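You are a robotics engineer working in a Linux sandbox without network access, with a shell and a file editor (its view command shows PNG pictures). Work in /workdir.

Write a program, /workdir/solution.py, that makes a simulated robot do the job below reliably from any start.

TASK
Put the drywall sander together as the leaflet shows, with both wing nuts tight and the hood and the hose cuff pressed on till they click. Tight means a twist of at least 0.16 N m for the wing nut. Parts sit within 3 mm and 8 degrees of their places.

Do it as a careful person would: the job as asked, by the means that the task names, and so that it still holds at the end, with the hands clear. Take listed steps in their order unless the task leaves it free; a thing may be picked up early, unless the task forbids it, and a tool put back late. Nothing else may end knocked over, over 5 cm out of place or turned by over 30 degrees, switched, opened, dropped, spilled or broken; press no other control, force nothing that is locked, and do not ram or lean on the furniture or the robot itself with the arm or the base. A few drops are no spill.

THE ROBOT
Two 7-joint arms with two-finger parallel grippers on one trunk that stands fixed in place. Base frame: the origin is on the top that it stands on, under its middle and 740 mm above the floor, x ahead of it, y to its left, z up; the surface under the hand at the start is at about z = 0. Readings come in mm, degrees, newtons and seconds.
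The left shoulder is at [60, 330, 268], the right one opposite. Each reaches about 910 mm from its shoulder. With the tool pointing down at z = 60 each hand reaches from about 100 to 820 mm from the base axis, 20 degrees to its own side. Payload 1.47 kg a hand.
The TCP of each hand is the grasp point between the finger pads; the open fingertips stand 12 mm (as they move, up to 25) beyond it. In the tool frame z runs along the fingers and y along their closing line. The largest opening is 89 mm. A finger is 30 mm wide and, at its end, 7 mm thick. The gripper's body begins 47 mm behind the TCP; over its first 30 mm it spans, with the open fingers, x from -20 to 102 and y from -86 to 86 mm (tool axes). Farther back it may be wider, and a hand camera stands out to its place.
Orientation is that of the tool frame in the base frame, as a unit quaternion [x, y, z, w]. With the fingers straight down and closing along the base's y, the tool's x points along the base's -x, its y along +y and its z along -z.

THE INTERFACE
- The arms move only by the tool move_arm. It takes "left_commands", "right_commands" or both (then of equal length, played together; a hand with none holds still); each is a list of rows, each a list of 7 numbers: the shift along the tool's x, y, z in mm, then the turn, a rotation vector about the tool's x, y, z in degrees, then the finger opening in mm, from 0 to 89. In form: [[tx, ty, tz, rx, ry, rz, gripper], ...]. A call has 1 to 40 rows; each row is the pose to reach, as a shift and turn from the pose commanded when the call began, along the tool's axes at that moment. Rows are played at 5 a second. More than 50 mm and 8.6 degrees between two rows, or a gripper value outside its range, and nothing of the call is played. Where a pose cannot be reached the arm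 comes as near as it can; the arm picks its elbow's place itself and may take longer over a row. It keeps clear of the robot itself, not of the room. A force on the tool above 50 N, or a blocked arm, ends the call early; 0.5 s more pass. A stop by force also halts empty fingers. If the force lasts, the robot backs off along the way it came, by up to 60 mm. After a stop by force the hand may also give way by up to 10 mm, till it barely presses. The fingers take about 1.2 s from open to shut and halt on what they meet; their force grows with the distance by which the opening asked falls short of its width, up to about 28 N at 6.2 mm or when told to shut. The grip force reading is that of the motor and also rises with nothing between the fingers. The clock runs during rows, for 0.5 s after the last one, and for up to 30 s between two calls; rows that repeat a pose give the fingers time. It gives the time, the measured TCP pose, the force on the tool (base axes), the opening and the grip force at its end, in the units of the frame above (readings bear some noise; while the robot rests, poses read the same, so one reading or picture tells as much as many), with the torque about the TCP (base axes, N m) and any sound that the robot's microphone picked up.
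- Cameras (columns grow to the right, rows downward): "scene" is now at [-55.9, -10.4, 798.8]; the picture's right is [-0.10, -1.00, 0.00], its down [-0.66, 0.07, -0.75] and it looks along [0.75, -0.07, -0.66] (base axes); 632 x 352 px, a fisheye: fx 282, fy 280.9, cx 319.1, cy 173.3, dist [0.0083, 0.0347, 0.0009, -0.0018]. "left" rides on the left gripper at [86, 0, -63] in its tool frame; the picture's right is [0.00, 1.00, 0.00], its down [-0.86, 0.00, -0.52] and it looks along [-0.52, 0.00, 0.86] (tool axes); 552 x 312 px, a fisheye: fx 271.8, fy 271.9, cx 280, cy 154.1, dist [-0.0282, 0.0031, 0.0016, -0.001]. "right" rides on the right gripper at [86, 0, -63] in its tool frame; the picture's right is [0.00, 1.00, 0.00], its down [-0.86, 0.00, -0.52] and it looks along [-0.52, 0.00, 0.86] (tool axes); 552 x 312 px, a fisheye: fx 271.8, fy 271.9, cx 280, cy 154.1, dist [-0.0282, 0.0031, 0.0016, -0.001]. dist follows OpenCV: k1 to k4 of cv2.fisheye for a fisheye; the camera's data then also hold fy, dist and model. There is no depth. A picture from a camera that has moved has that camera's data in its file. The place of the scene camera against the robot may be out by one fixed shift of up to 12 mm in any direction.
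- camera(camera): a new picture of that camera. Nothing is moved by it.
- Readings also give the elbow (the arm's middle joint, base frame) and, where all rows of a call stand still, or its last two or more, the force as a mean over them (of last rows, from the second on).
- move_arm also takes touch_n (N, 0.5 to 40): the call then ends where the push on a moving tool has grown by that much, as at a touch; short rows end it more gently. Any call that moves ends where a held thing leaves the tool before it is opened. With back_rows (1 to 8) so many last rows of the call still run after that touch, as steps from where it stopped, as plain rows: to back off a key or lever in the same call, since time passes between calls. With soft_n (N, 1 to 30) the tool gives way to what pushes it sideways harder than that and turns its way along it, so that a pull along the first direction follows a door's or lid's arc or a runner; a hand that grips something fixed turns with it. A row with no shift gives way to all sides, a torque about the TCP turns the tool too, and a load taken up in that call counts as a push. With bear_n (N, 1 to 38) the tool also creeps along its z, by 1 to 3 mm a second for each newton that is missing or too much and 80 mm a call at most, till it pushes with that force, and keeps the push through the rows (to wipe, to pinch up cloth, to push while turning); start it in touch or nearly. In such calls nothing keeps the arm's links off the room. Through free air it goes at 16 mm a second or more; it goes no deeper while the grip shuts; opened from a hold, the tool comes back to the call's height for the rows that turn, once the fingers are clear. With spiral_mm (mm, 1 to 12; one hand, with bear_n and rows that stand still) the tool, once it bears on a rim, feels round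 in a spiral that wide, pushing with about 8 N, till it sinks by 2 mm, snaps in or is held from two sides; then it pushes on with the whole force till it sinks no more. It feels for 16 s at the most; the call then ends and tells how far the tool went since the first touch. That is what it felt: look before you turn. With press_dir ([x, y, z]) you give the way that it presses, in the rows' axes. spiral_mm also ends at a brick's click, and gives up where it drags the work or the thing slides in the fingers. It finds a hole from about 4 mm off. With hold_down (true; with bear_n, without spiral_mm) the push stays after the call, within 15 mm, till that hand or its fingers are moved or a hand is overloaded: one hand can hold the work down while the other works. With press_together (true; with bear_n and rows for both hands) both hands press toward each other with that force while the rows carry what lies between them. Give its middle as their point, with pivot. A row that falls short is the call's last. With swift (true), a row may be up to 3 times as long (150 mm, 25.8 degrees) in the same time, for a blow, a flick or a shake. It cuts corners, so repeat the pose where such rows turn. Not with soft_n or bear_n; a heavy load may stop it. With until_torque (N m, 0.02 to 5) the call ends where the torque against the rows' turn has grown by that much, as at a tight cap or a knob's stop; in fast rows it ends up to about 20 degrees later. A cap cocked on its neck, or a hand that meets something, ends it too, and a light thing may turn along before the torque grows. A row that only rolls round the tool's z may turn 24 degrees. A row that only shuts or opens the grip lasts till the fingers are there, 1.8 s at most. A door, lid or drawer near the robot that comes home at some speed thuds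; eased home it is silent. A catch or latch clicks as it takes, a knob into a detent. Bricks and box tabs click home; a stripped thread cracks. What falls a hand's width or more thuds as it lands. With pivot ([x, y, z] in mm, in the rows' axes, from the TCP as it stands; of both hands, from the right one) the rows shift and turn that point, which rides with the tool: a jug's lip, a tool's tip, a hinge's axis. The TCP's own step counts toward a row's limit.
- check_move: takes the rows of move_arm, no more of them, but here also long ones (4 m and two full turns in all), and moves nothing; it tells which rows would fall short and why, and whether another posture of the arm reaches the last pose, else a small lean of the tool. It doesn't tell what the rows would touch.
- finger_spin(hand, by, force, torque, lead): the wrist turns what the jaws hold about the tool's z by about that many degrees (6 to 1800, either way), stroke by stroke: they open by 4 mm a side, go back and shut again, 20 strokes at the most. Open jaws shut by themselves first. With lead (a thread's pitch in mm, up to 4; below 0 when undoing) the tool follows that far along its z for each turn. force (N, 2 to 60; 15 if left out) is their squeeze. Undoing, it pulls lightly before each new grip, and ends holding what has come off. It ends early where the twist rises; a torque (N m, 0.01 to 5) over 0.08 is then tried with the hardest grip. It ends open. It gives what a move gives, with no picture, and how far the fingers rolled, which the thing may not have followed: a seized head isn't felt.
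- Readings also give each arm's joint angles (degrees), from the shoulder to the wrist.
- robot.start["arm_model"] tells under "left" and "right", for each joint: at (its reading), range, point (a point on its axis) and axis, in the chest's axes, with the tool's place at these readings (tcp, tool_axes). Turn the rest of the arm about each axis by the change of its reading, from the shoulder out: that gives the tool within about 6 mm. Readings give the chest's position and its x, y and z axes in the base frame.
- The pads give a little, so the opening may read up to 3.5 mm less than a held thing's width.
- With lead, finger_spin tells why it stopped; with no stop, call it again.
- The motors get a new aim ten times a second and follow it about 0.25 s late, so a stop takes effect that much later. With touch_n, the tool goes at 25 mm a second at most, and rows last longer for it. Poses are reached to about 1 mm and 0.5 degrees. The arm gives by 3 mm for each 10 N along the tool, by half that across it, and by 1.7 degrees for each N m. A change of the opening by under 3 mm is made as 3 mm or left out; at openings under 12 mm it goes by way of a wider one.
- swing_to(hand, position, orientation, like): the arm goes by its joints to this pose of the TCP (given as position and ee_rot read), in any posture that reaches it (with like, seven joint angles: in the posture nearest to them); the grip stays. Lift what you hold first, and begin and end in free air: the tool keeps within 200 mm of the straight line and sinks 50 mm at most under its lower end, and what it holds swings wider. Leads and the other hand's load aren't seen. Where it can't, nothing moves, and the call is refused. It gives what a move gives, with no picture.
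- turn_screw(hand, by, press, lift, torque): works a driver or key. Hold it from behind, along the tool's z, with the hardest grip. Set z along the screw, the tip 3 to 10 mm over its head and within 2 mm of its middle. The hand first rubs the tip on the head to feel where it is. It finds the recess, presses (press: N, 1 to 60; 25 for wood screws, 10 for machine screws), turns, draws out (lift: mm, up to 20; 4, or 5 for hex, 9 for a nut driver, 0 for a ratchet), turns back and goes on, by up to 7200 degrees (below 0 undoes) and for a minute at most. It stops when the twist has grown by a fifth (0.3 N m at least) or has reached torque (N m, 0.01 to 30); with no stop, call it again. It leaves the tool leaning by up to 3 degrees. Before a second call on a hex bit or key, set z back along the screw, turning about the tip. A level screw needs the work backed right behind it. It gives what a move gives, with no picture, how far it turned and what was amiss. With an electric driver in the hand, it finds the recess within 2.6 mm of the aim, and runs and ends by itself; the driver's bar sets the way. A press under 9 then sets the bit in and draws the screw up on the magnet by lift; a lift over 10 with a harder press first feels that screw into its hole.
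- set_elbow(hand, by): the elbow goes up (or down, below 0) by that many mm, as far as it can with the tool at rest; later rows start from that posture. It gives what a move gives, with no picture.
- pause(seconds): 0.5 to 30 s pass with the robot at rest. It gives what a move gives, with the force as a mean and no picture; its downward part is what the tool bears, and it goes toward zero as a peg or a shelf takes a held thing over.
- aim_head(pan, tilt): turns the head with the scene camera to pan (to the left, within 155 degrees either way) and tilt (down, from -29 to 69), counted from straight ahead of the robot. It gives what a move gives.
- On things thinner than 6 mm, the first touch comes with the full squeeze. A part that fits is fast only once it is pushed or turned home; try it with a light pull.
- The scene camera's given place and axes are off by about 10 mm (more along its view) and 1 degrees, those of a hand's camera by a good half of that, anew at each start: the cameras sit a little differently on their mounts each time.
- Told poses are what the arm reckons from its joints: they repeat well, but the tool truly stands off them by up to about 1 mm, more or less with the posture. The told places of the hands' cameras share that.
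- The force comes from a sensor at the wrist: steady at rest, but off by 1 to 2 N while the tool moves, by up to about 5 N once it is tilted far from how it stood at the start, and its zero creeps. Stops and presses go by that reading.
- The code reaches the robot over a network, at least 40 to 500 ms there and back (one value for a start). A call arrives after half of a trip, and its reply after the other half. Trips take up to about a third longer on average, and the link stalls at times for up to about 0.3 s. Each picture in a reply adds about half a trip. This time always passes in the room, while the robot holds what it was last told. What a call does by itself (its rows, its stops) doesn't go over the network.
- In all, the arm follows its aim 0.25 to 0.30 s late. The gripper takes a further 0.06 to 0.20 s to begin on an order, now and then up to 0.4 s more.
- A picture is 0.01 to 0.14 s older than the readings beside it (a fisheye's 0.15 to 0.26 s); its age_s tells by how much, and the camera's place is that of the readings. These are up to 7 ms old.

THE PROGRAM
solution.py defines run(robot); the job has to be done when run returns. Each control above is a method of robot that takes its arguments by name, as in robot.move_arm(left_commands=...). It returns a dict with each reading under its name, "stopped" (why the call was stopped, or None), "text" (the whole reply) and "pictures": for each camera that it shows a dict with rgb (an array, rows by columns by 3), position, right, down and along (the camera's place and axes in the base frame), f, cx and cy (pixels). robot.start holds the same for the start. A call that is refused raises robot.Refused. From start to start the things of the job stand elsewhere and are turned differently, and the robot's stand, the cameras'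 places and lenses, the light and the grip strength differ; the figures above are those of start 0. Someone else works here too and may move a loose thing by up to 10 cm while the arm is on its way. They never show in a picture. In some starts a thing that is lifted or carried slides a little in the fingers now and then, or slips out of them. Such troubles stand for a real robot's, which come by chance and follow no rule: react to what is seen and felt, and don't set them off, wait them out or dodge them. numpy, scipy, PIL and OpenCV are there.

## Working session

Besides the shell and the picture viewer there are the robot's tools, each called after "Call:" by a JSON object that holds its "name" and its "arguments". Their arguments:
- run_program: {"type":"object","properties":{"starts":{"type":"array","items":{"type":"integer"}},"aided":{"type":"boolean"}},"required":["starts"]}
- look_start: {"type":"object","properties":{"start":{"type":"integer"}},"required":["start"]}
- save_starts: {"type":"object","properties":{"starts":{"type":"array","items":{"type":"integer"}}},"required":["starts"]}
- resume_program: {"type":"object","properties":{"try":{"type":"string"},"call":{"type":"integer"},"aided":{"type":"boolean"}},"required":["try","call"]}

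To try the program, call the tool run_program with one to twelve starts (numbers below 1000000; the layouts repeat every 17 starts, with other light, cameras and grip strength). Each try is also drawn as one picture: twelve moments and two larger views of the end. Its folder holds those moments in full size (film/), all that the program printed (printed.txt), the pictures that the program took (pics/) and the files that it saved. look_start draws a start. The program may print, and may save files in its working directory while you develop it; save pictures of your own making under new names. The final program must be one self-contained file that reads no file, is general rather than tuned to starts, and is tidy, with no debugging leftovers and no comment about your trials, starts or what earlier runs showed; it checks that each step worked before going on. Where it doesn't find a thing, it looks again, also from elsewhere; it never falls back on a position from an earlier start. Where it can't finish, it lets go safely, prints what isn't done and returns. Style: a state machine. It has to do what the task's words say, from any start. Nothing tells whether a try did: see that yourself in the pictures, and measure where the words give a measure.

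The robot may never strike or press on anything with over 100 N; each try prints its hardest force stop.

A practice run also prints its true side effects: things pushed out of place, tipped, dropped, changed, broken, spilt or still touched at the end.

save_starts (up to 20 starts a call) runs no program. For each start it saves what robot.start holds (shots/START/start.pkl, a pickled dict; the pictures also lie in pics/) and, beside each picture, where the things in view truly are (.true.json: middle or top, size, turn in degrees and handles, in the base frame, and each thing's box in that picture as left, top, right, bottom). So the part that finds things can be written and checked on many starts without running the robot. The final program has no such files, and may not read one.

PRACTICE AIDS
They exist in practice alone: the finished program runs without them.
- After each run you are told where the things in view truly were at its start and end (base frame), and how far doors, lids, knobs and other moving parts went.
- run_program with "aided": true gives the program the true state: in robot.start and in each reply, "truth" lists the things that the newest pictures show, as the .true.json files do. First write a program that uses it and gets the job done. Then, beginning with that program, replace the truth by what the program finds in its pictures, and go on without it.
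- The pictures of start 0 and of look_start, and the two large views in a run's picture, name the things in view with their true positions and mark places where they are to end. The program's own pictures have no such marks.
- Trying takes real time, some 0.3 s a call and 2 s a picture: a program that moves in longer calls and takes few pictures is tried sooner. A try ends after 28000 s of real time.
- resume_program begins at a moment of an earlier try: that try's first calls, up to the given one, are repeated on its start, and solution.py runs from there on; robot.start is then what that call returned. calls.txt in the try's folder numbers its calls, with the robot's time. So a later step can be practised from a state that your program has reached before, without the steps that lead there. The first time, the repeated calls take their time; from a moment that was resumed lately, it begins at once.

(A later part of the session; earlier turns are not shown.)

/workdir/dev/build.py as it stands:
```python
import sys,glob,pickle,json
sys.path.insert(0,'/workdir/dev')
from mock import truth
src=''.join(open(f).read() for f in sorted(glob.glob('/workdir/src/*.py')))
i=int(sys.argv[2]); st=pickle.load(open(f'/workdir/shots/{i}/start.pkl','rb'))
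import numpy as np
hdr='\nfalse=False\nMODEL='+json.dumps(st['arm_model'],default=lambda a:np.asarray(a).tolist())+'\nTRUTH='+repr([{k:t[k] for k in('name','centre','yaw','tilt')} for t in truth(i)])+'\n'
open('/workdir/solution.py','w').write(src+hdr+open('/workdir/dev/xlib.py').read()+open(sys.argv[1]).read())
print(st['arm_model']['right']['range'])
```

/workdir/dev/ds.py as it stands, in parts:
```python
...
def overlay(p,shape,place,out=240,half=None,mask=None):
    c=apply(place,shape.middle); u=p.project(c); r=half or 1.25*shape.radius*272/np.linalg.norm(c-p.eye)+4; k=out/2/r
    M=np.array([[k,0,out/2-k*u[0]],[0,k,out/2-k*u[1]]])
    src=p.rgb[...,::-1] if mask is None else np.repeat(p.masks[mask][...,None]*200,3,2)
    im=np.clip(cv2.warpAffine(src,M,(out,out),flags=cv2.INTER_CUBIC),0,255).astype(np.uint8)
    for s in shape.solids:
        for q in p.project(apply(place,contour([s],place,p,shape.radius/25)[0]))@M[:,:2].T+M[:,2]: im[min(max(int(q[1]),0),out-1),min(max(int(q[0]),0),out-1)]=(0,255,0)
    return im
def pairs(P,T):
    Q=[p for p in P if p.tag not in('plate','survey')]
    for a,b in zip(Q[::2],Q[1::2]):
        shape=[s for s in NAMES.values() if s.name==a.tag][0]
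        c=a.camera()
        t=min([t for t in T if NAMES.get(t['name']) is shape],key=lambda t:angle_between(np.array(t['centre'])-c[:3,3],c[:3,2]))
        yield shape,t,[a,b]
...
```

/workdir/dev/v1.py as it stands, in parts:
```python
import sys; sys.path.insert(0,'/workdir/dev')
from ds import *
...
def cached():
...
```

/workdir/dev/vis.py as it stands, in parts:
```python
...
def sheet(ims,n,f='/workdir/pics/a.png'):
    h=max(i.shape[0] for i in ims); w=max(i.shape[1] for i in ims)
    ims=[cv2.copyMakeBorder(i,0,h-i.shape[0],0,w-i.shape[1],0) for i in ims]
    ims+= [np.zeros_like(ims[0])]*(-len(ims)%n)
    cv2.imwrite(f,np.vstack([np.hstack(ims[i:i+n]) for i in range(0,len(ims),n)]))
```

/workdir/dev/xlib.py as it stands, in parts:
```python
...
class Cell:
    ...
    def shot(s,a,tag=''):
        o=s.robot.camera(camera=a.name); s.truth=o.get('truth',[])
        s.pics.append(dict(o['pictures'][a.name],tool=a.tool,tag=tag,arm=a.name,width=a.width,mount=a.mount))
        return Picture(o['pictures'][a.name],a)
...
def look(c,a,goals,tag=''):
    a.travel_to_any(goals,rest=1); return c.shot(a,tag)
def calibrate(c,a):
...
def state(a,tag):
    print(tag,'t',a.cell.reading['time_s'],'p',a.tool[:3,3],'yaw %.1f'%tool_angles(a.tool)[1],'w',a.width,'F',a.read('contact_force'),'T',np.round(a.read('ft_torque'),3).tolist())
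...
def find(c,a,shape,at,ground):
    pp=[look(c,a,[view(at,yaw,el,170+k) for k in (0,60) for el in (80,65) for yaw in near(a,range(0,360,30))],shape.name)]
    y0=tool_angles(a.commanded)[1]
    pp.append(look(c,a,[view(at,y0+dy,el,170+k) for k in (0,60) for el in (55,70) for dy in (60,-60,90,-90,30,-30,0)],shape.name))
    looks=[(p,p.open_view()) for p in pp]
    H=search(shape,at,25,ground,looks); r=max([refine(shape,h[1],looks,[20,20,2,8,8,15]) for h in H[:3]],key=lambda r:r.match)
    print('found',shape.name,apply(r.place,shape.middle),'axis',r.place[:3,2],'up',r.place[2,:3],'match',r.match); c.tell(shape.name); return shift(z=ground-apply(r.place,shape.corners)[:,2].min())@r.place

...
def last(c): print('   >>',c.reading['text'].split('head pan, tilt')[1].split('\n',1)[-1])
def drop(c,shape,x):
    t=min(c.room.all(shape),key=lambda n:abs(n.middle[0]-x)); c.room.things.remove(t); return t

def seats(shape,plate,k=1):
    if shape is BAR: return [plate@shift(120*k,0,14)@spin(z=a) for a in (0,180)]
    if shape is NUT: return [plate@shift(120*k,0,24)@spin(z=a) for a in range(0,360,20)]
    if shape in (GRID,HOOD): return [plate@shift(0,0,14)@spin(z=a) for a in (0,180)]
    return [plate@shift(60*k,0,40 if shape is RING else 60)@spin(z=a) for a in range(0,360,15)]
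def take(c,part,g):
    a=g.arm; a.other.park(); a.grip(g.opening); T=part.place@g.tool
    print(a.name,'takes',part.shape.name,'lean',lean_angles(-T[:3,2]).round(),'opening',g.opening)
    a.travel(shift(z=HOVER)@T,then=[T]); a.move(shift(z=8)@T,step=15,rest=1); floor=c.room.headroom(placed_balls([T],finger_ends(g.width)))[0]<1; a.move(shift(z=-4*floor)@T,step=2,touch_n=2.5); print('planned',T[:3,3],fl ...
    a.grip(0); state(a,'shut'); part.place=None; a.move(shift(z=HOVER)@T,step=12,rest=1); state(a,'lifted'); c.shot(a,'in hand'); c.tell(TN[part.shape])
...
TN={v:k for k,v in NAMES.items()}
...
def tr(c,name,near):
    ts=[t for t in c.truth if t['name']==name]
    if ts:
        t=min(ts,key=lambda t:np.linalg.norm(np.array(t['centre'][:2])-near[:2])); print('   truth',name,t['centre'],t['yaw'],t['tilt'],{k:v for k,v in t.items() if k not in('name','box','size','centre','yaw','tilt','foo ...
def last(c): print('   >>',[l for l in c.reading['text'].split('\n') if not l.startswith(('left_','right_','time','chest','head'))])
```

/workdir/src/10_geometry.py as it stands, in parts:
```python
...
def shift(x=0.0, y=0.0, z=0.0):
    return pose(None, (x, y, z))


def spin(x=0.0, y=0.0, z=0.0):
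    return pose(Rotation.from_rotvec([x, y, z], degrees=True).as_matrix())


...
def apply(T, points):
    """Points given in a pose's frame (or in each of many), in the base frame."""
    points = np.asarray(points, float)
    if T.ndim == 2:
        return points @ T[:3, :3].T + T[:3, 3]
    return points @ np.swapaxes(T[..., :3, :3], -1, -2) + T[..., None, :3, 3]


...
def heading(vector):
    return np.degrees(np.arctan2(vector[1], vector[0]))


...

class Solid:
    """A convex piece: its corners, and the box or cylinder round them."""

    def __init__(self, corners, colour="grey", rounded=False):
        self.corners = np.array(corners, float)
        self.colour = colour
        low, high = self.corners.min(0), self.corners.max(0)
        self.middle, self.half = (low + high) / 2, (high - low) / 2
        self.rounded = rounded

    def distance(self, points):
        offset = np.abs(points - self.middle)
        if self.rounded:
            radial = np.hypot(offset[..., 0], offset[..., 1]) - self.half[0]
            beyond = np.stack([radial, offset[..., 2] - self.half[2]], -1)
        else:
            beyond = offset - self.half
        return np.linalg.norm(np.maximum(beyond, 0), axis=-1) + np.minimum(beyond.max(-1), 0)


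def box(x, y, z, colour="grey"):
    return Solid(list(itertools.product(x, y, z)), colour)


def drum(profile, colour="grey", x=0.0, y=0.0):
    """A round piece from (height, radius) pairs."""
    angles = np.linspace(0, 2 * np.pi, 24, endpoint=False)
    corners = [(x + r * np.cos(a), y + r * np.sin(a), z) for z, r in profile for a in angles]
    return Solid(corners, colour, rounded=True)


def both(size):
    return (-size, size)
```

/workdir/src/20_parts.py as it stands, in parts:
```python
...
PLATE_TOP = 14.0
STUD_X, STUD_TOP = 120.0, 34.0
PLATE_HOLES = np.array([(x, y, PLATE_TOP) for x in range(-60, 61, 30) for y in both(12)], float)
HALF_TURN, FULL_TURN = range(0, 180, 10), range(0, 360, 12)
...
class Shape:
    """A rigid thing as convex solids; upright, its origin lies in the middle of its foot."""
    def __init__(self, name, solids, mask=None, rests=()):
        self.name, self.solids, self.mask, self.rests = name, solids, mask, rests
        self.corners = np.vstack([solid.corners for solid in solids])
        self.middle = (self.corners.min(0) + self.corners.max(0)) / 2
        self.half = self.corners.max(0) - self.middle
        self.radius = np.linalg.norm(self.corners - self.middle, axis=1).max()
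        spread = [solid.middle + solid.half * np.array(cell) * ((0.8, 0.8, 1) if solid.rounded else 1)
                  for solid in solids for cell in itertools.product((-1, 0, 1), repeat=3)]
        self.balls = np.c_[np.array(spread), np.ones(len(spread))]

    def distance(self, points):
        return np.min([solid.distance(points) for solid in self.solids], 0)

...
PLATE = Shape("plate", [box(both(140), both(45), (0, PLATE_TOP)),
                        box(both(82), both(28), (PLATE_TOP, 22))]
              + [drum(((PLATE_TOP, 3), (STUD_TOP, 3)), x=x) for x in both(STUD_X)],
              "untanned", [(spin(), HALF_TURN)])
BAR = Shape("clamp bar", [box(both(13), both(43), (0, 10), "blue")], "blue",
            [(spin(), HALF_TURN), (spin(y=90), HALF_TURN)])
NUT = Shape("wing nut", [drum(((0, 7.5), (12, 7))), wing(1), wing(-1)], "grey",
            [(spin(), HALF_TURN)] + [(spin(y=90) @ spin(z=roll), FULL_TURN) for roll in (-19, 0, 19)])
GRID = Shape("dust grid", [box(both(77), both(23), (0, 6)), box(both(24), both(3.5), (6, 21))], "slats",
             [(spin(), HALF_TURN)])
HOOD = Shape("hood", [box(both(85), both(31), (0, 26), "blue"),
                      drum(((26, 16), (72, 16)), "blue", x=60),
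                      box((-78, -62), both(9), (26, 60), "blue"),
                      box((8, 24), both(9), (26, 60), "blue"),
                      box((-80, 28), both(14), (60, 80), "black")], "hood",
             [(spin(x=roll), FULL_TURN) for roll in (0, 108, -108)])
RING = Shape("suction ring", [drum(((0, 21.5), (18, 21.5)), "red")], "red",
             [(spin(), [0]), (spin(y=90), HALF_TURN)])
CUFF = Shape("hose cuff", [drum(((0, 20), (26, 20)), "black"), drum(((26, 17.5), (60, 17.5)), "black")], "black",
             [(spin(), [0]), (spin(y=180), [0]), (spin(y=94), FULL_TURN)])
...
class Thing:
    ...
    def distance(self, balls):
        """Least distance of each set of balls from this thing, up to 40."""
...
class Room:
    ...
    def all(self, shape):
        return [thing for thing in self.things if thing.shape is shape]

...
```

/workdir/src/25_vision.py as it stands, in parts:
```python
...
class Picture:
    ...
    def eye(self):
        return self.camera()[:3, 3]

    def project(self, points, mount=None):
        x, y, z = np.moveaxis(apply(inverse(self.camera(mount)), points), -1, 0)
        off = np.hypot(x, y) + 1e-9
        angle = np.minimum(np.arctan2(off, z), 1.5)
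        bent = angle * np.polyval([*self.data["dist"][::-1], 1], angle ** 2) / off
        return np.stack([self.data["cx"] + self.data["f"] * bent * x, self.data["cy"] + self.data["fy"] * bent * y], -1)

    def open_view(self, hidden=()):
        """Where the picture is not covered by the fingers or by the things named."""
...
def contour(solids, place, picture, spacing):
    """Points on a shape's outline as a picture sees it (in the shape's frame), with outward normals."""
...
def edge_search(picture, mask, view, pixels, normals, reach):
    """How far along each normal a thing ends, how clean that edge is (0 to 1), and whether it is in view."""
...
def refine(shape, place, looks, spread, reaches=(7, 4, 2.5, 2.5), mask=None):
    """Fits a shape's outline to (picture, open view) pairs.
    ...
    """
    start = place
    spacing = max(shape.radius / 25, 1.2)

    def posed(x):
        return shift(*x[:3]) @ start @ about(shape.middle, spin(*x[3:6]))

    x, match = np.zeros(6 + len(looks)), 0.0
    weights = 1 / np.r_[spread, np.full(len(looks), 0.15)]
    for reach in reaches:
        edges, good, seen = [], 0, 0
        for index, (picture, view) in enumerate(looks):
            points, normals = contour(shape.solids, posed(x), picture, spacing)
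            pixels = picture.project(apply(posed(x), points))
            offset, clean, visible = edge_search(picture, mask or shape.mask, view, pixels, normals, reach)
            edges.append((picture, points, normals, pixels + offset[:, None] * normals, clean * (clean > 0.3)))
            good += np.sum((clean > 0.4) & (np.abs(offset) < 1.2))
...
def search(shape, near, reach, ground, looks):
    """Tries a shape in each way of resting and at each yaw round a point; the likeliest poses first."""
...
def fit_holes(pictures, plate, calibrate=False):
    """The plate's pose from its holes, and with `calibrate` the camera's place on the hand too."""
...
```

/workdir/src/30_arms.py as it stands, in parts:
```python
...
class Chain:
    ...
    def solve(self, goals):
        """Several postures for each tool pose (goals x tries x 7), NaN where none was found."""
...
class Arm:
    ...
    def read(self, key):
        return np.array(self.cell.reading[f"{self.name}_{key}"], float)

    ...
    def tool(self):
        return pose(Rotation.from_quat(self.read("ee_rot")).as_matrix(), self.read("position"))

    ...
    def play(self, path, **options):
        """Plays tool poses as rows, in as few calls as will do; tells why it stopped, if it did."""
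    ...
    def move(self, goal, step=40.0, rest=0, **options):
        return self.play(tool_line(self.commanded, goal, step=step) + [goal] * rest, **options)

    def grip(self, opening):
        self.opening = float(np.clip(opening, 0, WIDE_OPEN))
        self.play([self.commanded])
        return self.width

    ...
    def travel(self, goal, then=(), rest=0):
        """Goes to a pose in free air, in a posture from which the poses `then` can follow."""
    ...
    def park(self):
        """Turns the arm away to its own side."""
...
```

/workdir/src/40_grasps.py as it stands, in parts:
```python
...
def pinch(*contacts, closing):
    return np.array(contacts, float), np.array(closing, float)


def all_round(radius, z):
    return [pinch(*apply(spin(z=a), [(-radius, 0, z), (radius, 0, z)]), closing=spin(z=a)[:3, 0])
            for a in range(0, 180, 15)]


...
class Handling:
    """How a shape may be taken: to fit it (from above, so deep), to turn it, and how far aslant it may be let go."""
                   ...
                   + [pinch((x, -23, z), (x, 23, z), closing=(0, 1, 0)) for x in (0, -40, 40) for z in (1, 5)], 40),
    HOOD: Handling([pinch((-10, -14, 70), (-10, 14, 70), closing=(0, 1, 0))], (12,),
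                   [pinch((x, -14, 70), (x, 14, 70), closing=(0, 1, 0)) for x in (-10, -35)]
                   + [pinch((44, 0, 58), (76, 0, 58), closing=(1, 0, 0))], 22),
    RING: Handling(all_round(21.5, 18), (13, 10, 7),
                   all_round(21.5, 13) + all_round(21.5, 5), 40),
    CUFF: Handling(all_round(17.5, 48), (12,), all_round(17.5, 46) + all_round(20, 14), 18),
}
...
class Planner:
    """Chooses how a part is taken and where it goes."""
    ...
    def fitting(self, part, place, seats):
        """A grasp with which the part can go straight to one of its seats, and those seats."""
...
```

View /workdir/pics/b.png

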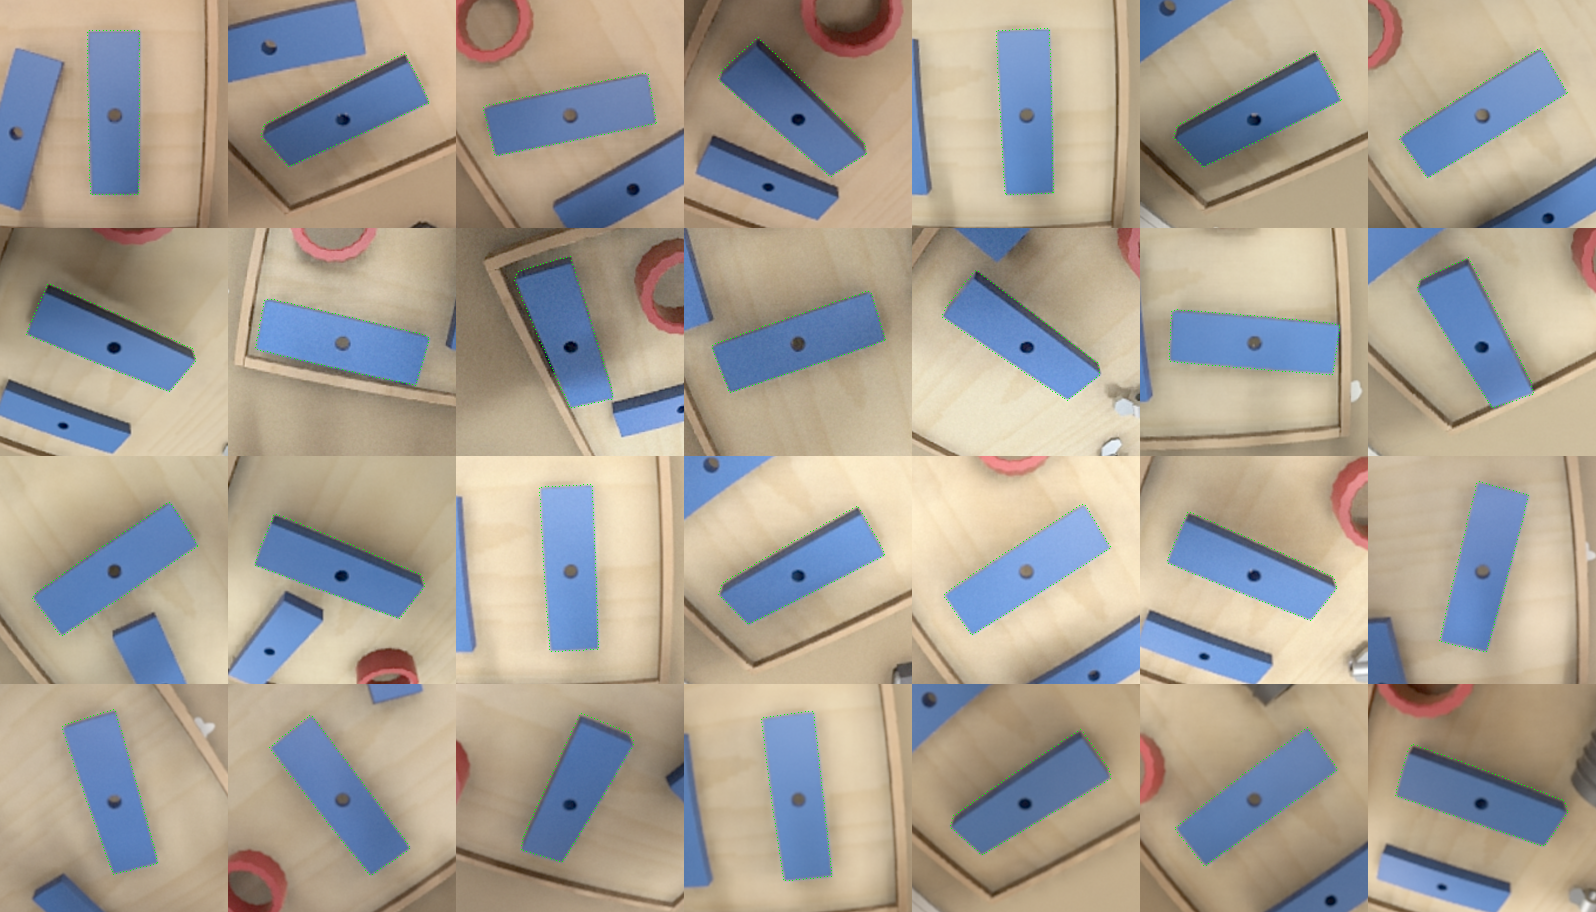

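View /workdir/pics/c.png

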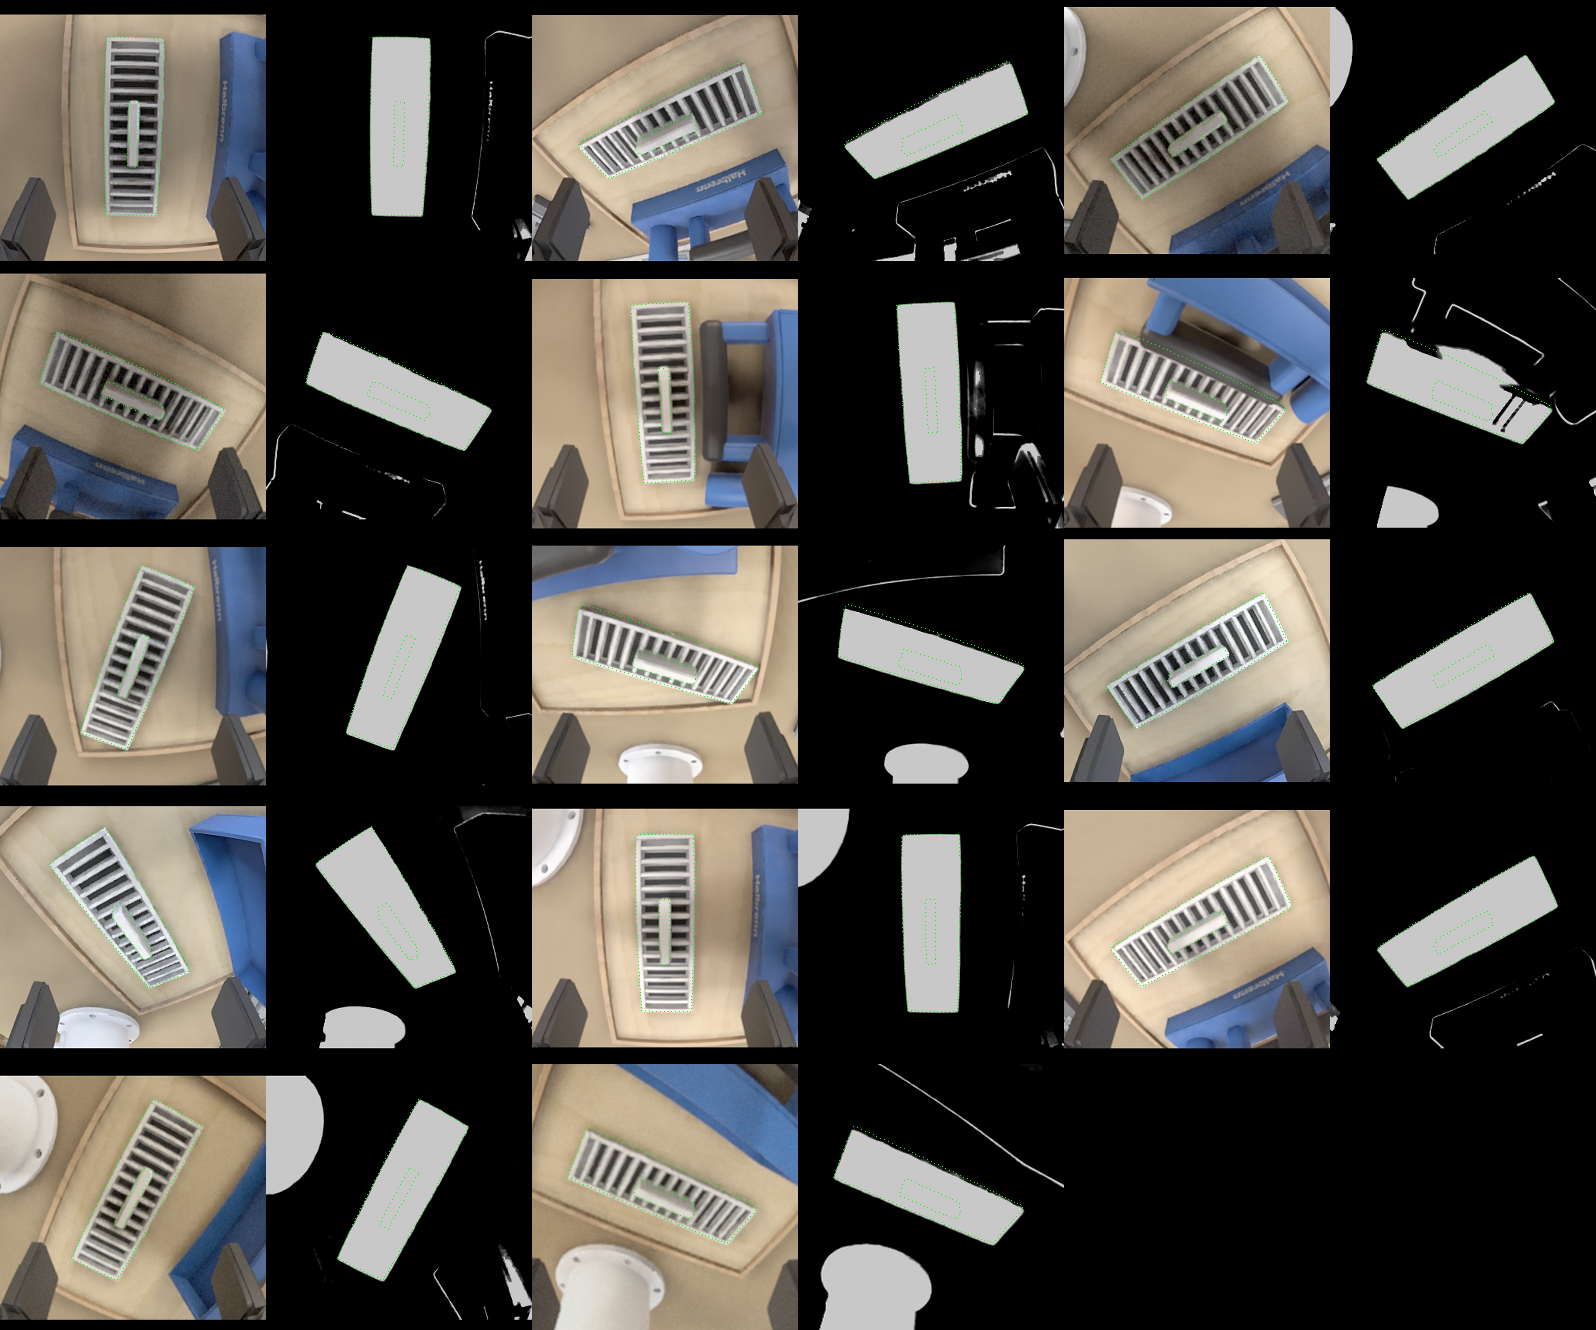

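```bash
cd /workdir; export OMP_NUM_THREADS=1; cat > dev/v4.py <<'E'
import sys; sys.path.insert(0,'/workdir/dev')
from v1 import *
from scipy.optimize import least_squares
def rounded(x,y,z,r):
    pts=[]
    for c in itertools.product((x[0]+r,x[1]-r),(y[0]+r,y[1]-r),(z[0]+r,z[1]-r)):
        for d in itertools.product((-1,0,1),repeat=3):
            if any(d): pts.append(np.array(c)+r*np.array(d)/np.linalg.norm(d))
    return Solid(pts)
def mk(p):
    return [box(both(p['L']),both(p['W']),(0,p['H'])),drum(((p['H'],p['r']),(p['ph'],p['r2'])),x=p['px']),
      box((p['a0'],p['a1']),both(p['pw']),(p['H'],p['h0']+1)),box((p['b0'],p['b1']),both(p['pw']),(p['H'],p['h0']+1)),rounded((p['x0'],p['x1']),both(p['hw']),(p['h0'],p['h1']),p['rr'])]
def mkc(p): return [drum(((0,p['R']),(p['H'],p['R']))),drum(((p['H'],p['r']),(p['L'],p['r2'])))]
def mkr(p): return [drum(((0,p['R']),(p['H'],p['R'])))]
sh=eval(sys.argv[1])
p,mk={HOOD:(dict(L=85,W=31,H=26,r=16,r2=16,ph=66,px=60,a0=-74,a1=-60,b0=8,b1=22,pw=9,x0=-80,x1=28,hw=14,h0=60,h1=80,rr=5),mk),CUFF:(dict(R=20,H=26,r=17.5,r2=17.5,L=60),mkc),RING:(dict(R=21.5,H=18),mkr)}[sh]
data=[]
for f,P,T,arms,plate in cached():
    for shape,t,pp in pairs(P,T):
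        if shape is sh:
            looks=[(q,q.open_view()) for q in pp]; H=search(shape,t['centre'],25,6,looks); r=refine(shape,H[0][1],looks,[20,20,.3,*(np.abs(H[0][1][2,:3])*15+.5)])
            if r.match>.4: data.append([r.place,looks])
for it,reach in enumerate((7,7,5,4,3,2.5)):
    S_=Shape('x',mk(p),sh.mask); A=[];b=[]; ms=[]
    for d in data:
        r=refine(S_,d[0],d[1],[20,20,.3,*(np.abs(d[0][2,:3])*15+.5)],reaches=(4,2.5)); d[0]=r.place; ms.append(r.match)
        for pic,view in d[1]:
            pts,nor=contour(S_.solids,d[0],pic,2.0); px=pic.project(apply(d[0],pts)); off,clean,vis=edge_search(pic,sh.mask,view,px,nor,reach)
            def support(sol):
                own=np.argmin([np.abs(s.distance(pts)) for s in S_.solids],0); out=np.zeros(len(pts))
                return own
            own=support(0)
            # move of the contour along the normal for a change in each parameter
            rays=apply(d[0],pts)-pic.eye; n3=[]
            e=np.eye(3)*.1; J=np.stack([np.sum((pic.project(apply(d[0],pts+k))-px)*nor,1)/.1 for k in e],1)
            cols=[]
            for k in p:
                q=dict(p); q[k]+=.1; s2=mk(q); col=np.zeros(len(pts))
                for i,(s0,s1) in enumerate(zip(S_.solids,s2)):
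                    m=own==i
                    if m.any():
                        dist=np.linalg.norm(pts[m][:,None]-s0.corners,axis=-1); gapn=np.abs((s0.corners[None]-pts[m][:,None])@np.ones(3)*0)+np.einsum('pk,pck->pc',J[m],pts[m][:,None]-s0.corners[None])
                        w=np.exp(-np.abs(gapn)/1.0)/(dist+.5); w/=w.sum(1,keepdims=True)
                        col[m]=np.sum(J[m]*(w@(s1.corners-s0.corners)),1)/.1
                cols.append(col)
            w=(clean>.4)/(1+(off/(.4*reach))**2)**.5
            A.append(np.array(cols).T*w[:,None]); b.append(off*w)
    A=np.vstack(A); b=np.concatenate(b); dx=np.linalg.solve(A.T@A+3*np.eye(len(p)),A.T@b)
    for k,v in zip(p,dx): p[k]+=v
    print(np.round(ms,2))
print({k:round(v,1) for k,v in p.items()})
ims=[]
for d in data:
    for pic,_ in d[1]:
        pic.rgb=255*(pic.rgb/255)**.6; ims.append(overlay(pic,Shape('x',mk(p)),d[0],400,half=.95*sh.radius*272/np.linalg.norm(apply(d[0],sh.middle)-pic.eye)+4))
sheet(ims[:12],4)
E
python3 dev/v4.py CUFF; python3 dev/v4.py RING; python3 dev/v4.py HOOD
```

```text
[0.88 0.8  0.85 0.91 0.82 0.89]
[0.9  0.82 0.91 0.93 0.85 0.92]
[0.9  0.83 0.92 0.94 0.85 0.92]
[0.91 0.82 0.92 0.94 0.86 0.92]
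[0.9  0.82 0.92 0.94 0.86 0.92]
[0.9  0.81 0.92 0.93 0.85 0.92]
{'R': np.float64(19.7), 'H': np.float64(27.3), 'r': np.float64(17.8), 'r2': np.float64(17.5), 'L': np.float64(59.8)}
[0.77 0.96 0.88 0.92 0.85 0.86]
[0.92 0.98 1.   0.99 1.   0.92]
[0.93 0.98 0.99 0.99 1.   0.93]
[0.93 0.98 0.99 0.99 1.   0.92]
[0.93 0.98 0.99 0.99 1.   0.92]
[0.93 0.98 0.99 0.99 1.   0.92]
{'R': np.float64(21.1), 'H': np.float64(18.1)}
[0.86 0.93 0.57 0.79 0.64 0.82 0.58]
[0.95 0.96 0.77 0.97 0.77 0.93 0.74]
[0.98 0.97 0.87 0.98 0.82 0.98 0.75]
[0.99 0.97 0.87 0.98 0.82 0.98 0.76]
[0.98 0.97 0.88 0.98 0.82 0.98 0.76]
[0.98 0.97 0.87 0.98 0.82 0.98 0.76]
{'L': np.float64(84.1), 'W': np.float64(30.3), 'H': np.float64(26.8), 'r': np.float64(16.0), 'r2': np.float64(15.0), 'ph': np.float64(73.4), 'px': np.float64(59.8), 'a0': np.float64(-79.0), 'a1': np.float64(-64.1), 'b0': np.float64(9.7), 'b1': np.float64(25.3), 'pw': np.float64(10.0), 'x0': np.float64(-81.7), 'x1': np.float64(27.8), 'hw': np.float64(13.8), 'h0': np.float64(59.5), 'h1': np.float64(79.5), 'rr': np.float64(6.8)}
```

View /workdir/pics/a.png

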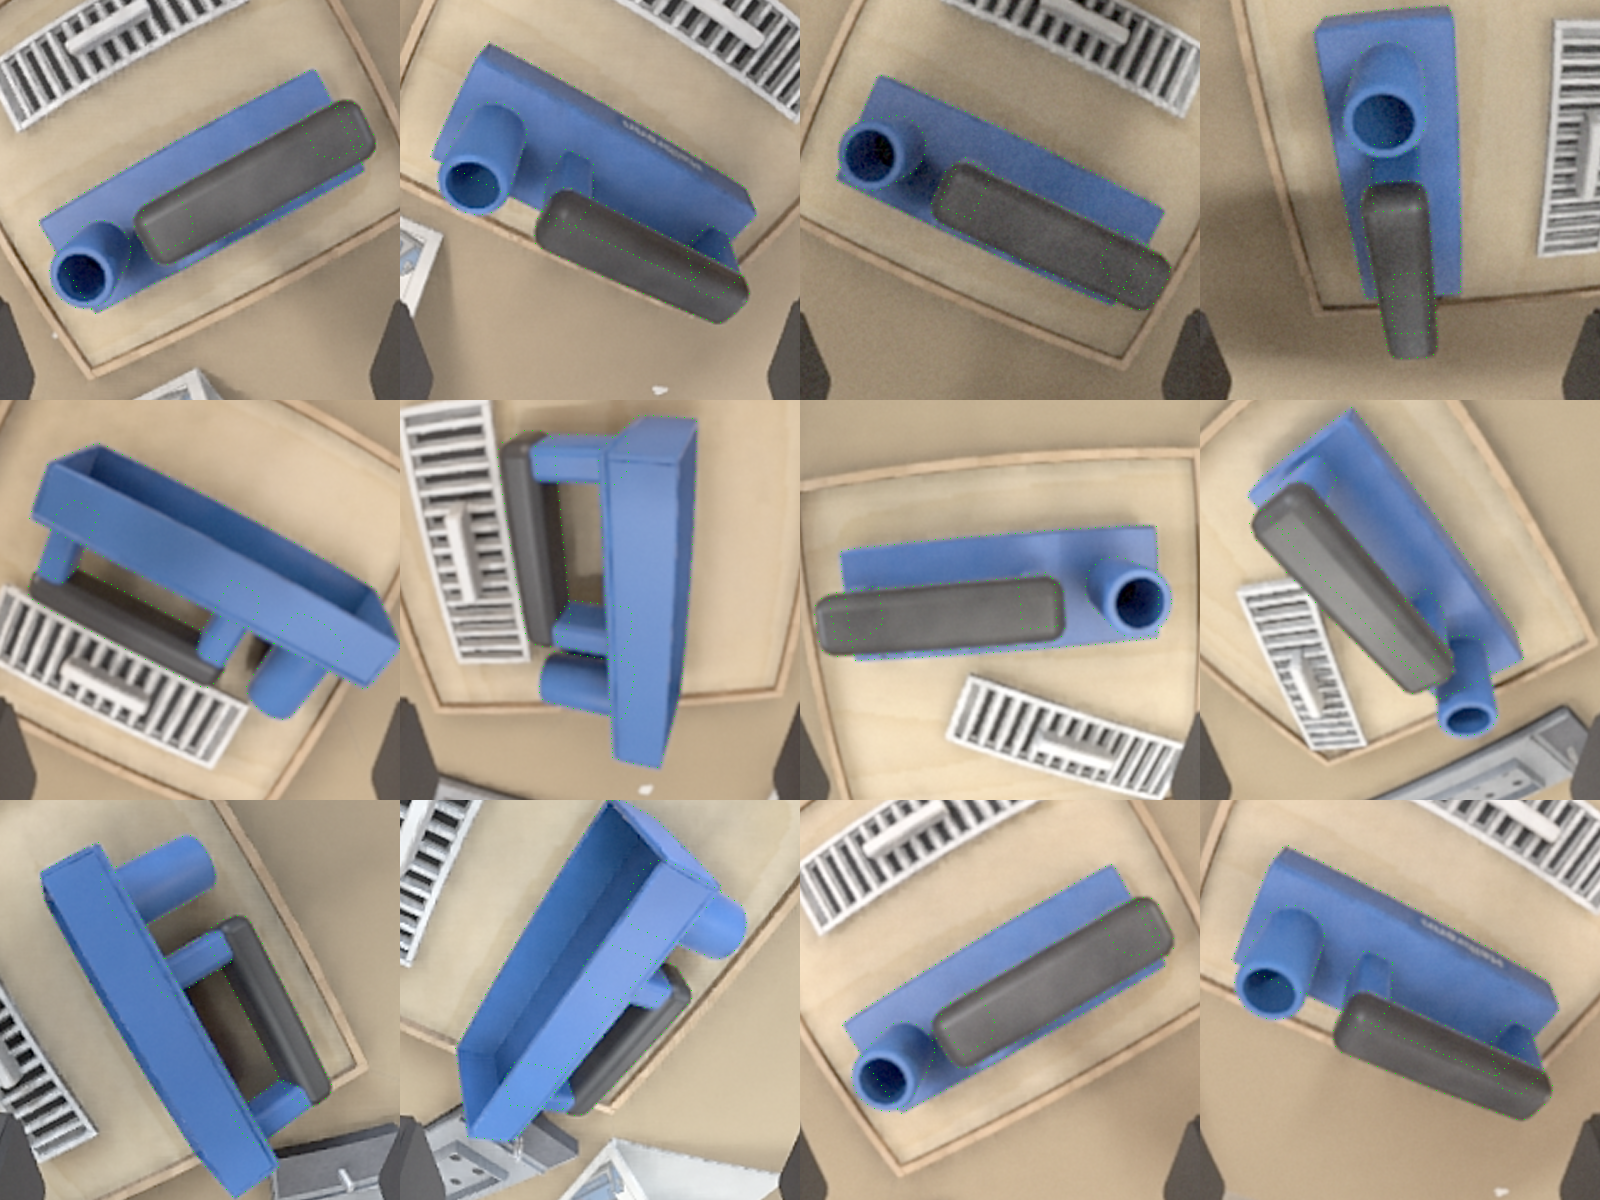

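```bash
cd /workdir; export OMP_NUM_THREADS=1; python3 - <<'E'
s=open('src/20_parts.py').read()
old=s[s.index('HOOD = Shape('):s.index('RING = Shape(')]
new='''HOOD = Shape("hood", [box(both(84.7), both(30.8), (0, 27)), drum(((27, 16), (74, 15.5)), x=PORT_X),
                      box((-80, -64), both(10), (27, 61)), box((10, 26), both(10), (27, 61)),
                      rounded_box((-82, 28), both(14), (60, 80), 6)], "hood",
             [(spin(x=roll), FULL_TURN) for roll in (0, 108, -108)])
'''
s=s.replace(old,new).replace("STUD_X, STUD_TOP = 120.0, 34.0","STUD_X, STUD_TOP, PORT_X = 120.0, 34.0, 60.0")
s=s.replace('drum(((0, 20), (26, 20)), "black"), drum(((26, 17.5), (60, 17.5)), "black")','drum(((0, 20), (27.5, 20))), drum(((27.5, 18), (60, 17.8)))')
s=s.replace('(0, 10), "blue")], "blue"','(0, 10))], "hood"').replace('(18, 21.5)), "red")]','(18, 21.5)))]')
open('src/20_parts.py','w').write(s)
s=open('src/10_geometry.py').read()
s=s[:s.index("class Solid:")]+'''class Solid:
    """A convex piece: its corners, and the box or upright cylinder round them, with its edges rounded off."""

    def __init__(self, corners, cylinder=False, rounding=0.0):
        self.corners = np.array(corners, float)
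        low, high = self.corners.min(0), self.corners.max(0)
        self.middle, self.half = (low + high) / 2, (high - low) / 2
        self.cylinder, self.rounding = cylinder, rounding

    def distance(self, points):
        offset = np.abs(points - self.middle)
        if self.cylinder:
            radial = np.hypot(offset[..., 0], offset[..., 1]) - self.half[0]
            beyond = np.stack([radial, offset[..., 2] - self.half[2]], -1)
        else:
            beyond = offset - self.half + self.rounding
        return np.linalg.norm(np.maximum(beyond, 0), axis=-1) + np.minimum(beyond.max(-1), 0) - self.rounding


def box(x, y, z):
    return Solid(list(itertools.product(x, y, z)))


def rounded_box(x, y, z, radius):
    cores = np.array(list(itertools.product(*[(low + radius, high - radius) for low, high in (x, y, z)])))
    ways = np.array([way for way in itertools.product((-1, 0, 1), repeat=3) if any(way)])
    ways = radius * ways / np.linalg.norm(ways, axis=1, keepdims=True)
    return Solid((cores[:, None] + ways).reshape(-1, 3), rounding=radius)


def drum(profile, x=0.0):
    """A round piece from (height, radius) pairs."""
    angles = np.linspace(0, 2 * np.pi, 24, endpoint=False)
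    return Solid([(x + r * np.cos(a), r * np.sin(a), z) for z, r in profile for a in angles], cylinder=True)


def both(size):
    return (-size, size)


'''
open('src/10_geometry.py','w').write(s)
s=open('src/20_parts.py').read().replace("solid.rounded","solid.cylinder"); open('src/20_parts.py','w').write(s)
s=open('src/25_vision.py').read().replace("np.full(len(looks), 0.15)","np.full(len(looks), 0.3)"); open('src/25_vision.py','w').write(s)
s=open('src/40_grasps.py').read()
s=s.replace("HOOD: Handling([pinch((-10, -14, 70), (-10, 14, 70), closing=(0, 1, 0))], (12,),","HOOD: Handling([pinch((-5, -14, 70), (-5, 14, 70), closing=(0, 1, 0))], (12,),")
s=s.replace("[pinch((44, 0, 58), (76, 0, 58), closing=(1, 0, 0))], 22)","[pinch((44, 0, z), (76, 0, z), closing=(1, 0, 0)) for z in (46, 54, 62)], 22)")
s=s.replace("all_round(17.5, 48), (12,), all_round(17.5, 46)","all_round(18, 48), (12,), all_round(18, 46)")
open('src/40_grasps.py','w').write(s)
s=open('dev/xlib.py').read()
old=s[s.index("    H=search(shape,at,25"):s.index("    print('found'")]
s=s.replace(old,"    H=search(shape,at,25,ground,looks); r=max([refine(shape,h[1],looks,[20,20,.3,*(np.abs(h[1][2,:3])*15+.5)]) for h in H[:3]],key=lambda r:r.match)\n")
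s=s.replace("view(at,yaw,el,170+k) for k in (0,60) for el in (80,65)","view(at,yaw,el,170+k+60*(shape is HOOD)) for k in (0,60) for el in (88,75,65)").replace("view(at,y0+dy,el,170+k) for k in (0,60) for el in (55,70)","view(at,y0+dy,el,170+k+60*(shape is HOOD)) for k in (0,60) for el in (75,60)")
s=s.replace("40 if shape is RING else 60","41 if shape is RING else 61")
open('dev/xlib.py','w').write(s)
E
python3 dev/build.py dev/x7.py 0 >/dev/null; python3 dev/t1.py '[3,8,9,12,15]' | grep -E "hood|cuff|=="; tail -3 runs/033_start0/calls.txt
```

```text
Still running in the background as job /tmp/bash_jobs.1000/cd7a03a18713 (pid 4831).
```

```bash
cd /workdir; ps aux --sort=-%cpu | head -5 | cut -c1-200; free -m; kill -- -$(cat /tmp/bash_jobs.1000/cd7a03a18713/pid); cat /tmp/bash_jobs.1000/cd7a03a18713/std*; export OMP_NUM_THREADS=1; timeout -s INT 60 python3 -u dev/t1.py '[3]' 2>&1 | tail -25
```

```text
USER       PID %CPU %MEM    VSZ   RSS TTY      STAT START   TIME COMMAND
root      3141  0.1  0.0      0     0 ?        I    17:34   0:30 [kdamond.0]
root         1  0.1  0.3  65068 13156 ?        S<Ll 10:34   1:11 /process_api --firecracker-init --addr 0.0.0.0:2024 --max-ws-buffer-size 32768 --block-local-connections --log-vsock-port 5002 --contro
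               total        used        free      shared  buff/cache   available
Mem:            3984         425        3530          13         248        3558
Swap:              0           0           0
== start 3
clamp bar    [297. -78.  11.] fit l o16 n2 (0.1s)
clamp bar    [ 301. -148.   11.] fit l o16 n2 (0.1s)
wing nut     [ 121. -211.    8.] l w37 o7 lean 13>13 tilt 85 at [ 284. -108.] (1.1s) | l w37 o16 lean 32>30 tilt 23 at [ 281. -102.] (2.0s) | fit l o16 n18 (0.4s)
wing nut     [ 195. -118.   13.] l w21 o16 lean 2>2 tilt 90 at [ 239. -122.] (1.6s) | l w37 o16 lean 30>36 tilt 24 at [283. -99.] (1.7s) | fit l o16 n18 (0.3s)
dust grid    [200. 475.  17.] l w7 o16 lean 8>8 tilt 0 at [ 230. -126.] (2.8s) | fit l o16 n2 (0.1s)
hood         [316. 441.  31.] l w32 o7 lean 33>53 tilt 22 at [325. 547.] (3.0s) | fit l o16 n2 (0.1s)
suction ring [ 270. -212.   15.] fit l o16 n24 (0.4s)
hose cuff    [ 209. -227.   36.] fit l o16 n24 (0.3s)
```

```bash
cd /workdir; export OMP_NUM_THREADS=1; for i in 8 9 12 15; do timeout -s INT 40 python3 -u dev/t1.py "[$i]" 2>&1 | tail -9 | cut -c1-220; done; tail -2 runs/033_start0/calls.txt
```

```text
    comfort = self.comfort(self.chain.follow(postures, [goal] + polyline(goal, then)), shared).min(0)
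                           ~~~~~~~~~~~~~~~~~^^^^^^^^^^^^^^^^^^^^^^^^^^^^^^^^^^^^^^^^^
  File "/workdir/solution.py", line 687, in follow
    joints, error = self.step(joints, goal)
                    ~~~~~~~~~^^^^^^^^^^^^^^
  File "/workdir/solution.py", line 674, in step
    error = np.hstack([(goals[..., :3, 3] - tool[:, :3, 3]) / 1000, turn.as_rotvec()])
                                                                    ~~~~~~~~~~~~~~^^
KeyboardInterrupt
== start 9
clamp bar    [ 416. -144.   11.] fit l o16 n2 (0.1s)
clamp bar    [ 417. -214.   11.] fit l o16 n2 (0.1s)
wing nut     [ 329. -166.   13.] l w37 o16 lean 37>30 tilt 23 at [ 344. -187.] (1.8s) | fit l o16 n18 (0.3s)
wing nut     [ 206. -144.    7.] l w37 o16 lean 30>36 tilt 24 at [ 344. -187.] (2.0s) | fit l o16 n18 (0.3s)
dust grid    [312. 469.  17.] fit l o16 n2 (0.1s)
hood         [448. 487.  31.] l w32 o7 lean 33>53 tilt 22 at [412. 471.] (2.8s) | fit l o16 n2 (0.1s)
suction ring [ 408. -294.   15.] fit r o16 n24 (0.4s)
hose cuff    [ 324. -291.   36.] fit l o16 n24 (0.4s)
== start 12
clamp bar    [ 430. -395.   11.] fit r o16 n2 (0.1s)
clamp bar    [ 393. -317.   11.] fit r o16 n2 (0.1s)
wing nut     [ 312. -316.   13.] r w37 o16 lean 37>30 tilt 22 at [ 382. -289.] (1.4s) | fit l o16 n18 (0.3s)
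wing nut     [ 282. -258.   13.] r w37 o16 lean 37>30 tilt 23 at [ 379. -293.] (1.4s) | fit l o16 n18 (0.3s)
dust grid    [300. 351.  17.] fit l o11 n2 (0.1s)
hood         [369. 332.  31.] r w32 o7 lean 33>53 tilt 22 at [368. 315.] (1.8s) | fit l o16 n2 (0.0s)
suction ring [ 368. -399.   15.] fit r o16 n24 (0.4s)
hose cuff    [ 252. -372.   26.] r w40 o16 lean 42>35 tilt 18 at [ 328. -326.] (1.9s) | fit l o16 n24 (0.3s)
  File "/workdir/solution.py", line 274, in elbowroom
    least = np.minimum(least, thing.distance(balls))
                              ~~~~~~~~~~~~~~^^^^^^^
  File "/workdir/solution.py", line 241, in distance
    near = (np.abs(centres - self.shape.middle) - self.shape.half).max(1) - radii < 40
           ~~~~~~~~~~~~~~~~~~~~~~~~~~~~~~~~~~~~~~~~~~~~~~~~~~~~~~~~~~~^^^
    return umr_maximum(a, axis, None, out, keepdims, initial, where)
KeyboardInterrupt
281 426.7 s move_arm
282 426.8 s camera
```

```bash
cd /workdir; cat > dev/x8.py <<'E'
def plate_by(c,a,P):
    pics=[look(c,a,[view(P.middle,y+e,el,220) for e in (0,15,-15,30,-30,60,-60)],'plate') for y,el in ((0,88),(-60*a.side,70))]
    P.place=fit_holes(pics,P.place)[0]; print('plate',P.place[:3,3],heading(P.place[:3,0])); tr(c,'sander plate',P.middle)
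def go(c,L,R):
    R.mount=shift(3.77,0.73,-9.45)@spin(-0.03,-0.5,0.04); R.calibrated=True; R.opening=20
    drop(c,BAR,405); drop(c,NUT,269); pl=Planner(c); P=c.room.all(PLATE)[0]; P.place=shift(423,157)@spin(z=-81)
    c.room.things+=[Thing(BAR,P.place@shift(120,0,14)),Thing(NUT,P.place@shift(120,0,24))]
    R.move(shift(z=80)@R.commanded); R.park(); P.place=calibrate(c,L); pl.arms=[L]
    for shape in (GRID,HOOD):
        part=c.room.all(shape)[0]; part.place=find(c,L,shape,part.middle,6)
        g,st=pl.fitting(part,part.place,seats(shape,P.place)); take(c,part,g); seat=st[0]; goal=seat@g.tool; print('seat yaw',heading(seat[:3,0]))
        L.travel(shift(z=45)@goal,then=[goal]); L.move(shift(z=14)@goal,rest=2); c.shot(L,'over'); state(L,'over'); tr(c,TN[shape],P.middle); print('goal',goal[:3,3])
        L.move(shift(z=-5)@goal,step=2,touch_n=4); state(L,'touch'); c.shot(L,'touch'); tr(c,TN[shape],P.middle)
        if shape is HOOD:
            for f in (8,15,25,38):
                L.play([L.commanded]*8,bear_n=f); state(L,f'bear {f}'); last(c); c.shot(L,'bear'); tr(c,TN[shape],P.middle)
            z=L.tool[2,3]; L.move(shift(z=16)@L.commanded,step=2,rest=2); state(L,'pull'); c.shot(L,'pull'); tr(c,TN[shape],P.middle); tr(c,'sander plate',P.middle)
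            L.move(shift(z=-12)@L.commanded,step=2,touch_n=6)
        L.grip(g.width+16); L.move(shift(z=60)@L.commanded,rest=1); c.shot(L,'left'); tr(c,TN[shape],P.middle); tr(c,'sander plate',P.middle); part.place=seat
E
python3 dev/build.py dev/x8.py 0
```

```text
[[-175.0, 175.0], [-116.0, 118.0], [-175.0, 175.0], [-3.0, 181.0], [-175.0, 175.0], [-95.0, 178.0], [-175.0, 175.0]]
```

Call:
{"name": "resume_program", "arguments": {"try": "033_start0", "call": 282, "aided": true}}

```text
start 0: the program crashed; ended at 493 s after 46 calls; force stops 0; side effects: none; picture: runs/034_start0/film.png
truly, at the start (base frame, mm): sander plate middle [397.0, 150.0, 17.0], turned -70.0 degrees; clamp bar middle [405.0, -115.0, 11.0], turned -90.0 degrees; dust grid middle [301.0, 474.0, 17.0], turned -92.0 degrees; clamp bar middle [414.0, -167.0, 11.0], turned 72.0 degrees; suction ring middle [424.0, -230.0, 15.0], turned 178.0 degrees; wing nut middle [214.0, -248.0, 8.0], turned 53.0 degrees; sander hood middle [406.0, 471.0, 46.0], turned -92.0 degrees; wing nut middle [269.0, -168.0, 13.0], turned 95.0 degrees; hose cuff middle [281.0, -261.0, 26.0], turned 77.0 degrees; sander hood board middle [361.0, 472.0, 6.0], turned -92.0 degrees; sander parts board middle [360.0, -185.0, 6.0], turned -90.0 degrees; sander leaflet middle [608.0, 202.0, 133.0], turned -88.0 degrees
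truly, at the end (base frame, mm): sander plate middle [423.0, 157.0, 17.0], turned -81.0 degrees; clamp bar middle [442.0, 38.0, 19.0], turned 99.0 degrees; dust grid middle [378.0, 282.0, 30.0], turned -87.0 degrees; clamp bar middle [414.0, -167.0, 11.0], turned 72.0 degrees; suction ring middle [424.0, -230.0, 15.0], turned 178.0 degrees; wing nut middle [214.0, -248.0, 8.0], turned 53.0 degrees; sander hood middle [406.0, 471.0, 46.0], turned -92.0 degrees; wing nut middle [442.0, 38.0, 34.0], turned -147.0 degrees; hose cuff middle [281.0, -261.0, 26.0], turned 77.0 degrees; sander leaflet middle [608.0, 202.0, 133.0], turned -88.0 degrees; sander hood board middle [361.0, 472.0, 6.0], turned -92.0 degrees; sander parts board middle [360.0, -185.0, 6.0], turned -90.0 degrees
left mount [-2.52  0.37  3.31] [-0.14 -0.52  0.34] rms 0.19494944823521787 plate [423.06 157.36   0.  ] -81.3194567226553
note it found no way there; nothing moved
found dust grid [300.37 473.83  16.7 ] axis [0. 0. 1.] up [-0.  0.  1.] match 1.0
   truth dust grid [301.0, 474.0, 17.0] -92.0 0
left takes dust grid lean 0.0 opening 23.0
planned [300.49 477.86  41.32] False
at t 486.9 p [300.6 477.9  41.5] yaw 88.4 w 22.3 F [-0.2  0.3  0.4] T [-0.05, -0.03, 0.0]
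shut t 488.2 p [300.4 477.9  41.3] yaw 88.4 w 7.9 F [-0.4  0.4  0.3] T [-0.07, -0.06, 0.01]
lifted t 489.9 p [300.8 478.1  87. ] yaw 88.4 w 7.9 F [-0.2  0.2 -0.4] T [-0.02, -0.03, 0.0]
   truth dust grid [301.0, 474.0, 56.0] -92.0 1
seat yaw 98.6805432773447
    move_arm 492.8 stopped in row 8 (left hand): the held thing left the tool; the commanded pose is now the measured one {}
Traceback (most recent call last):
  File "solution.py", line 1291, in run
    try: go(c,L,R)
         ~~^^^^^^^
  File "solution.py", line 1341, in go
    L.travel(shift(z=45)@goal,then=[goal]); L.move(shift(z=14)@goal,rest=2); c.shot(L,'over'); state(L,'over'); tr(c,TN[shape],P.middle); print('goal',goal[:3,3])
    ~~~~~~~~^^^^^^^^^^^^^^^^^^^^^^^^^^^^^^
  File "solution.py", line 895, in travel
    return self.finish(path, rest)
           ~~~~~~~~~~~^^^^^^^^^^^^
  File "solution.py", line 913, in finish
    raise Setback(f"the {self.name} arm did not arrive: {stopped or 'it fell short'}")
<run_path>.Setback: the left arm did not arrive: stopped in row 8 (left hand): the held thing left the tool; the commanded pose is now the measured one
```

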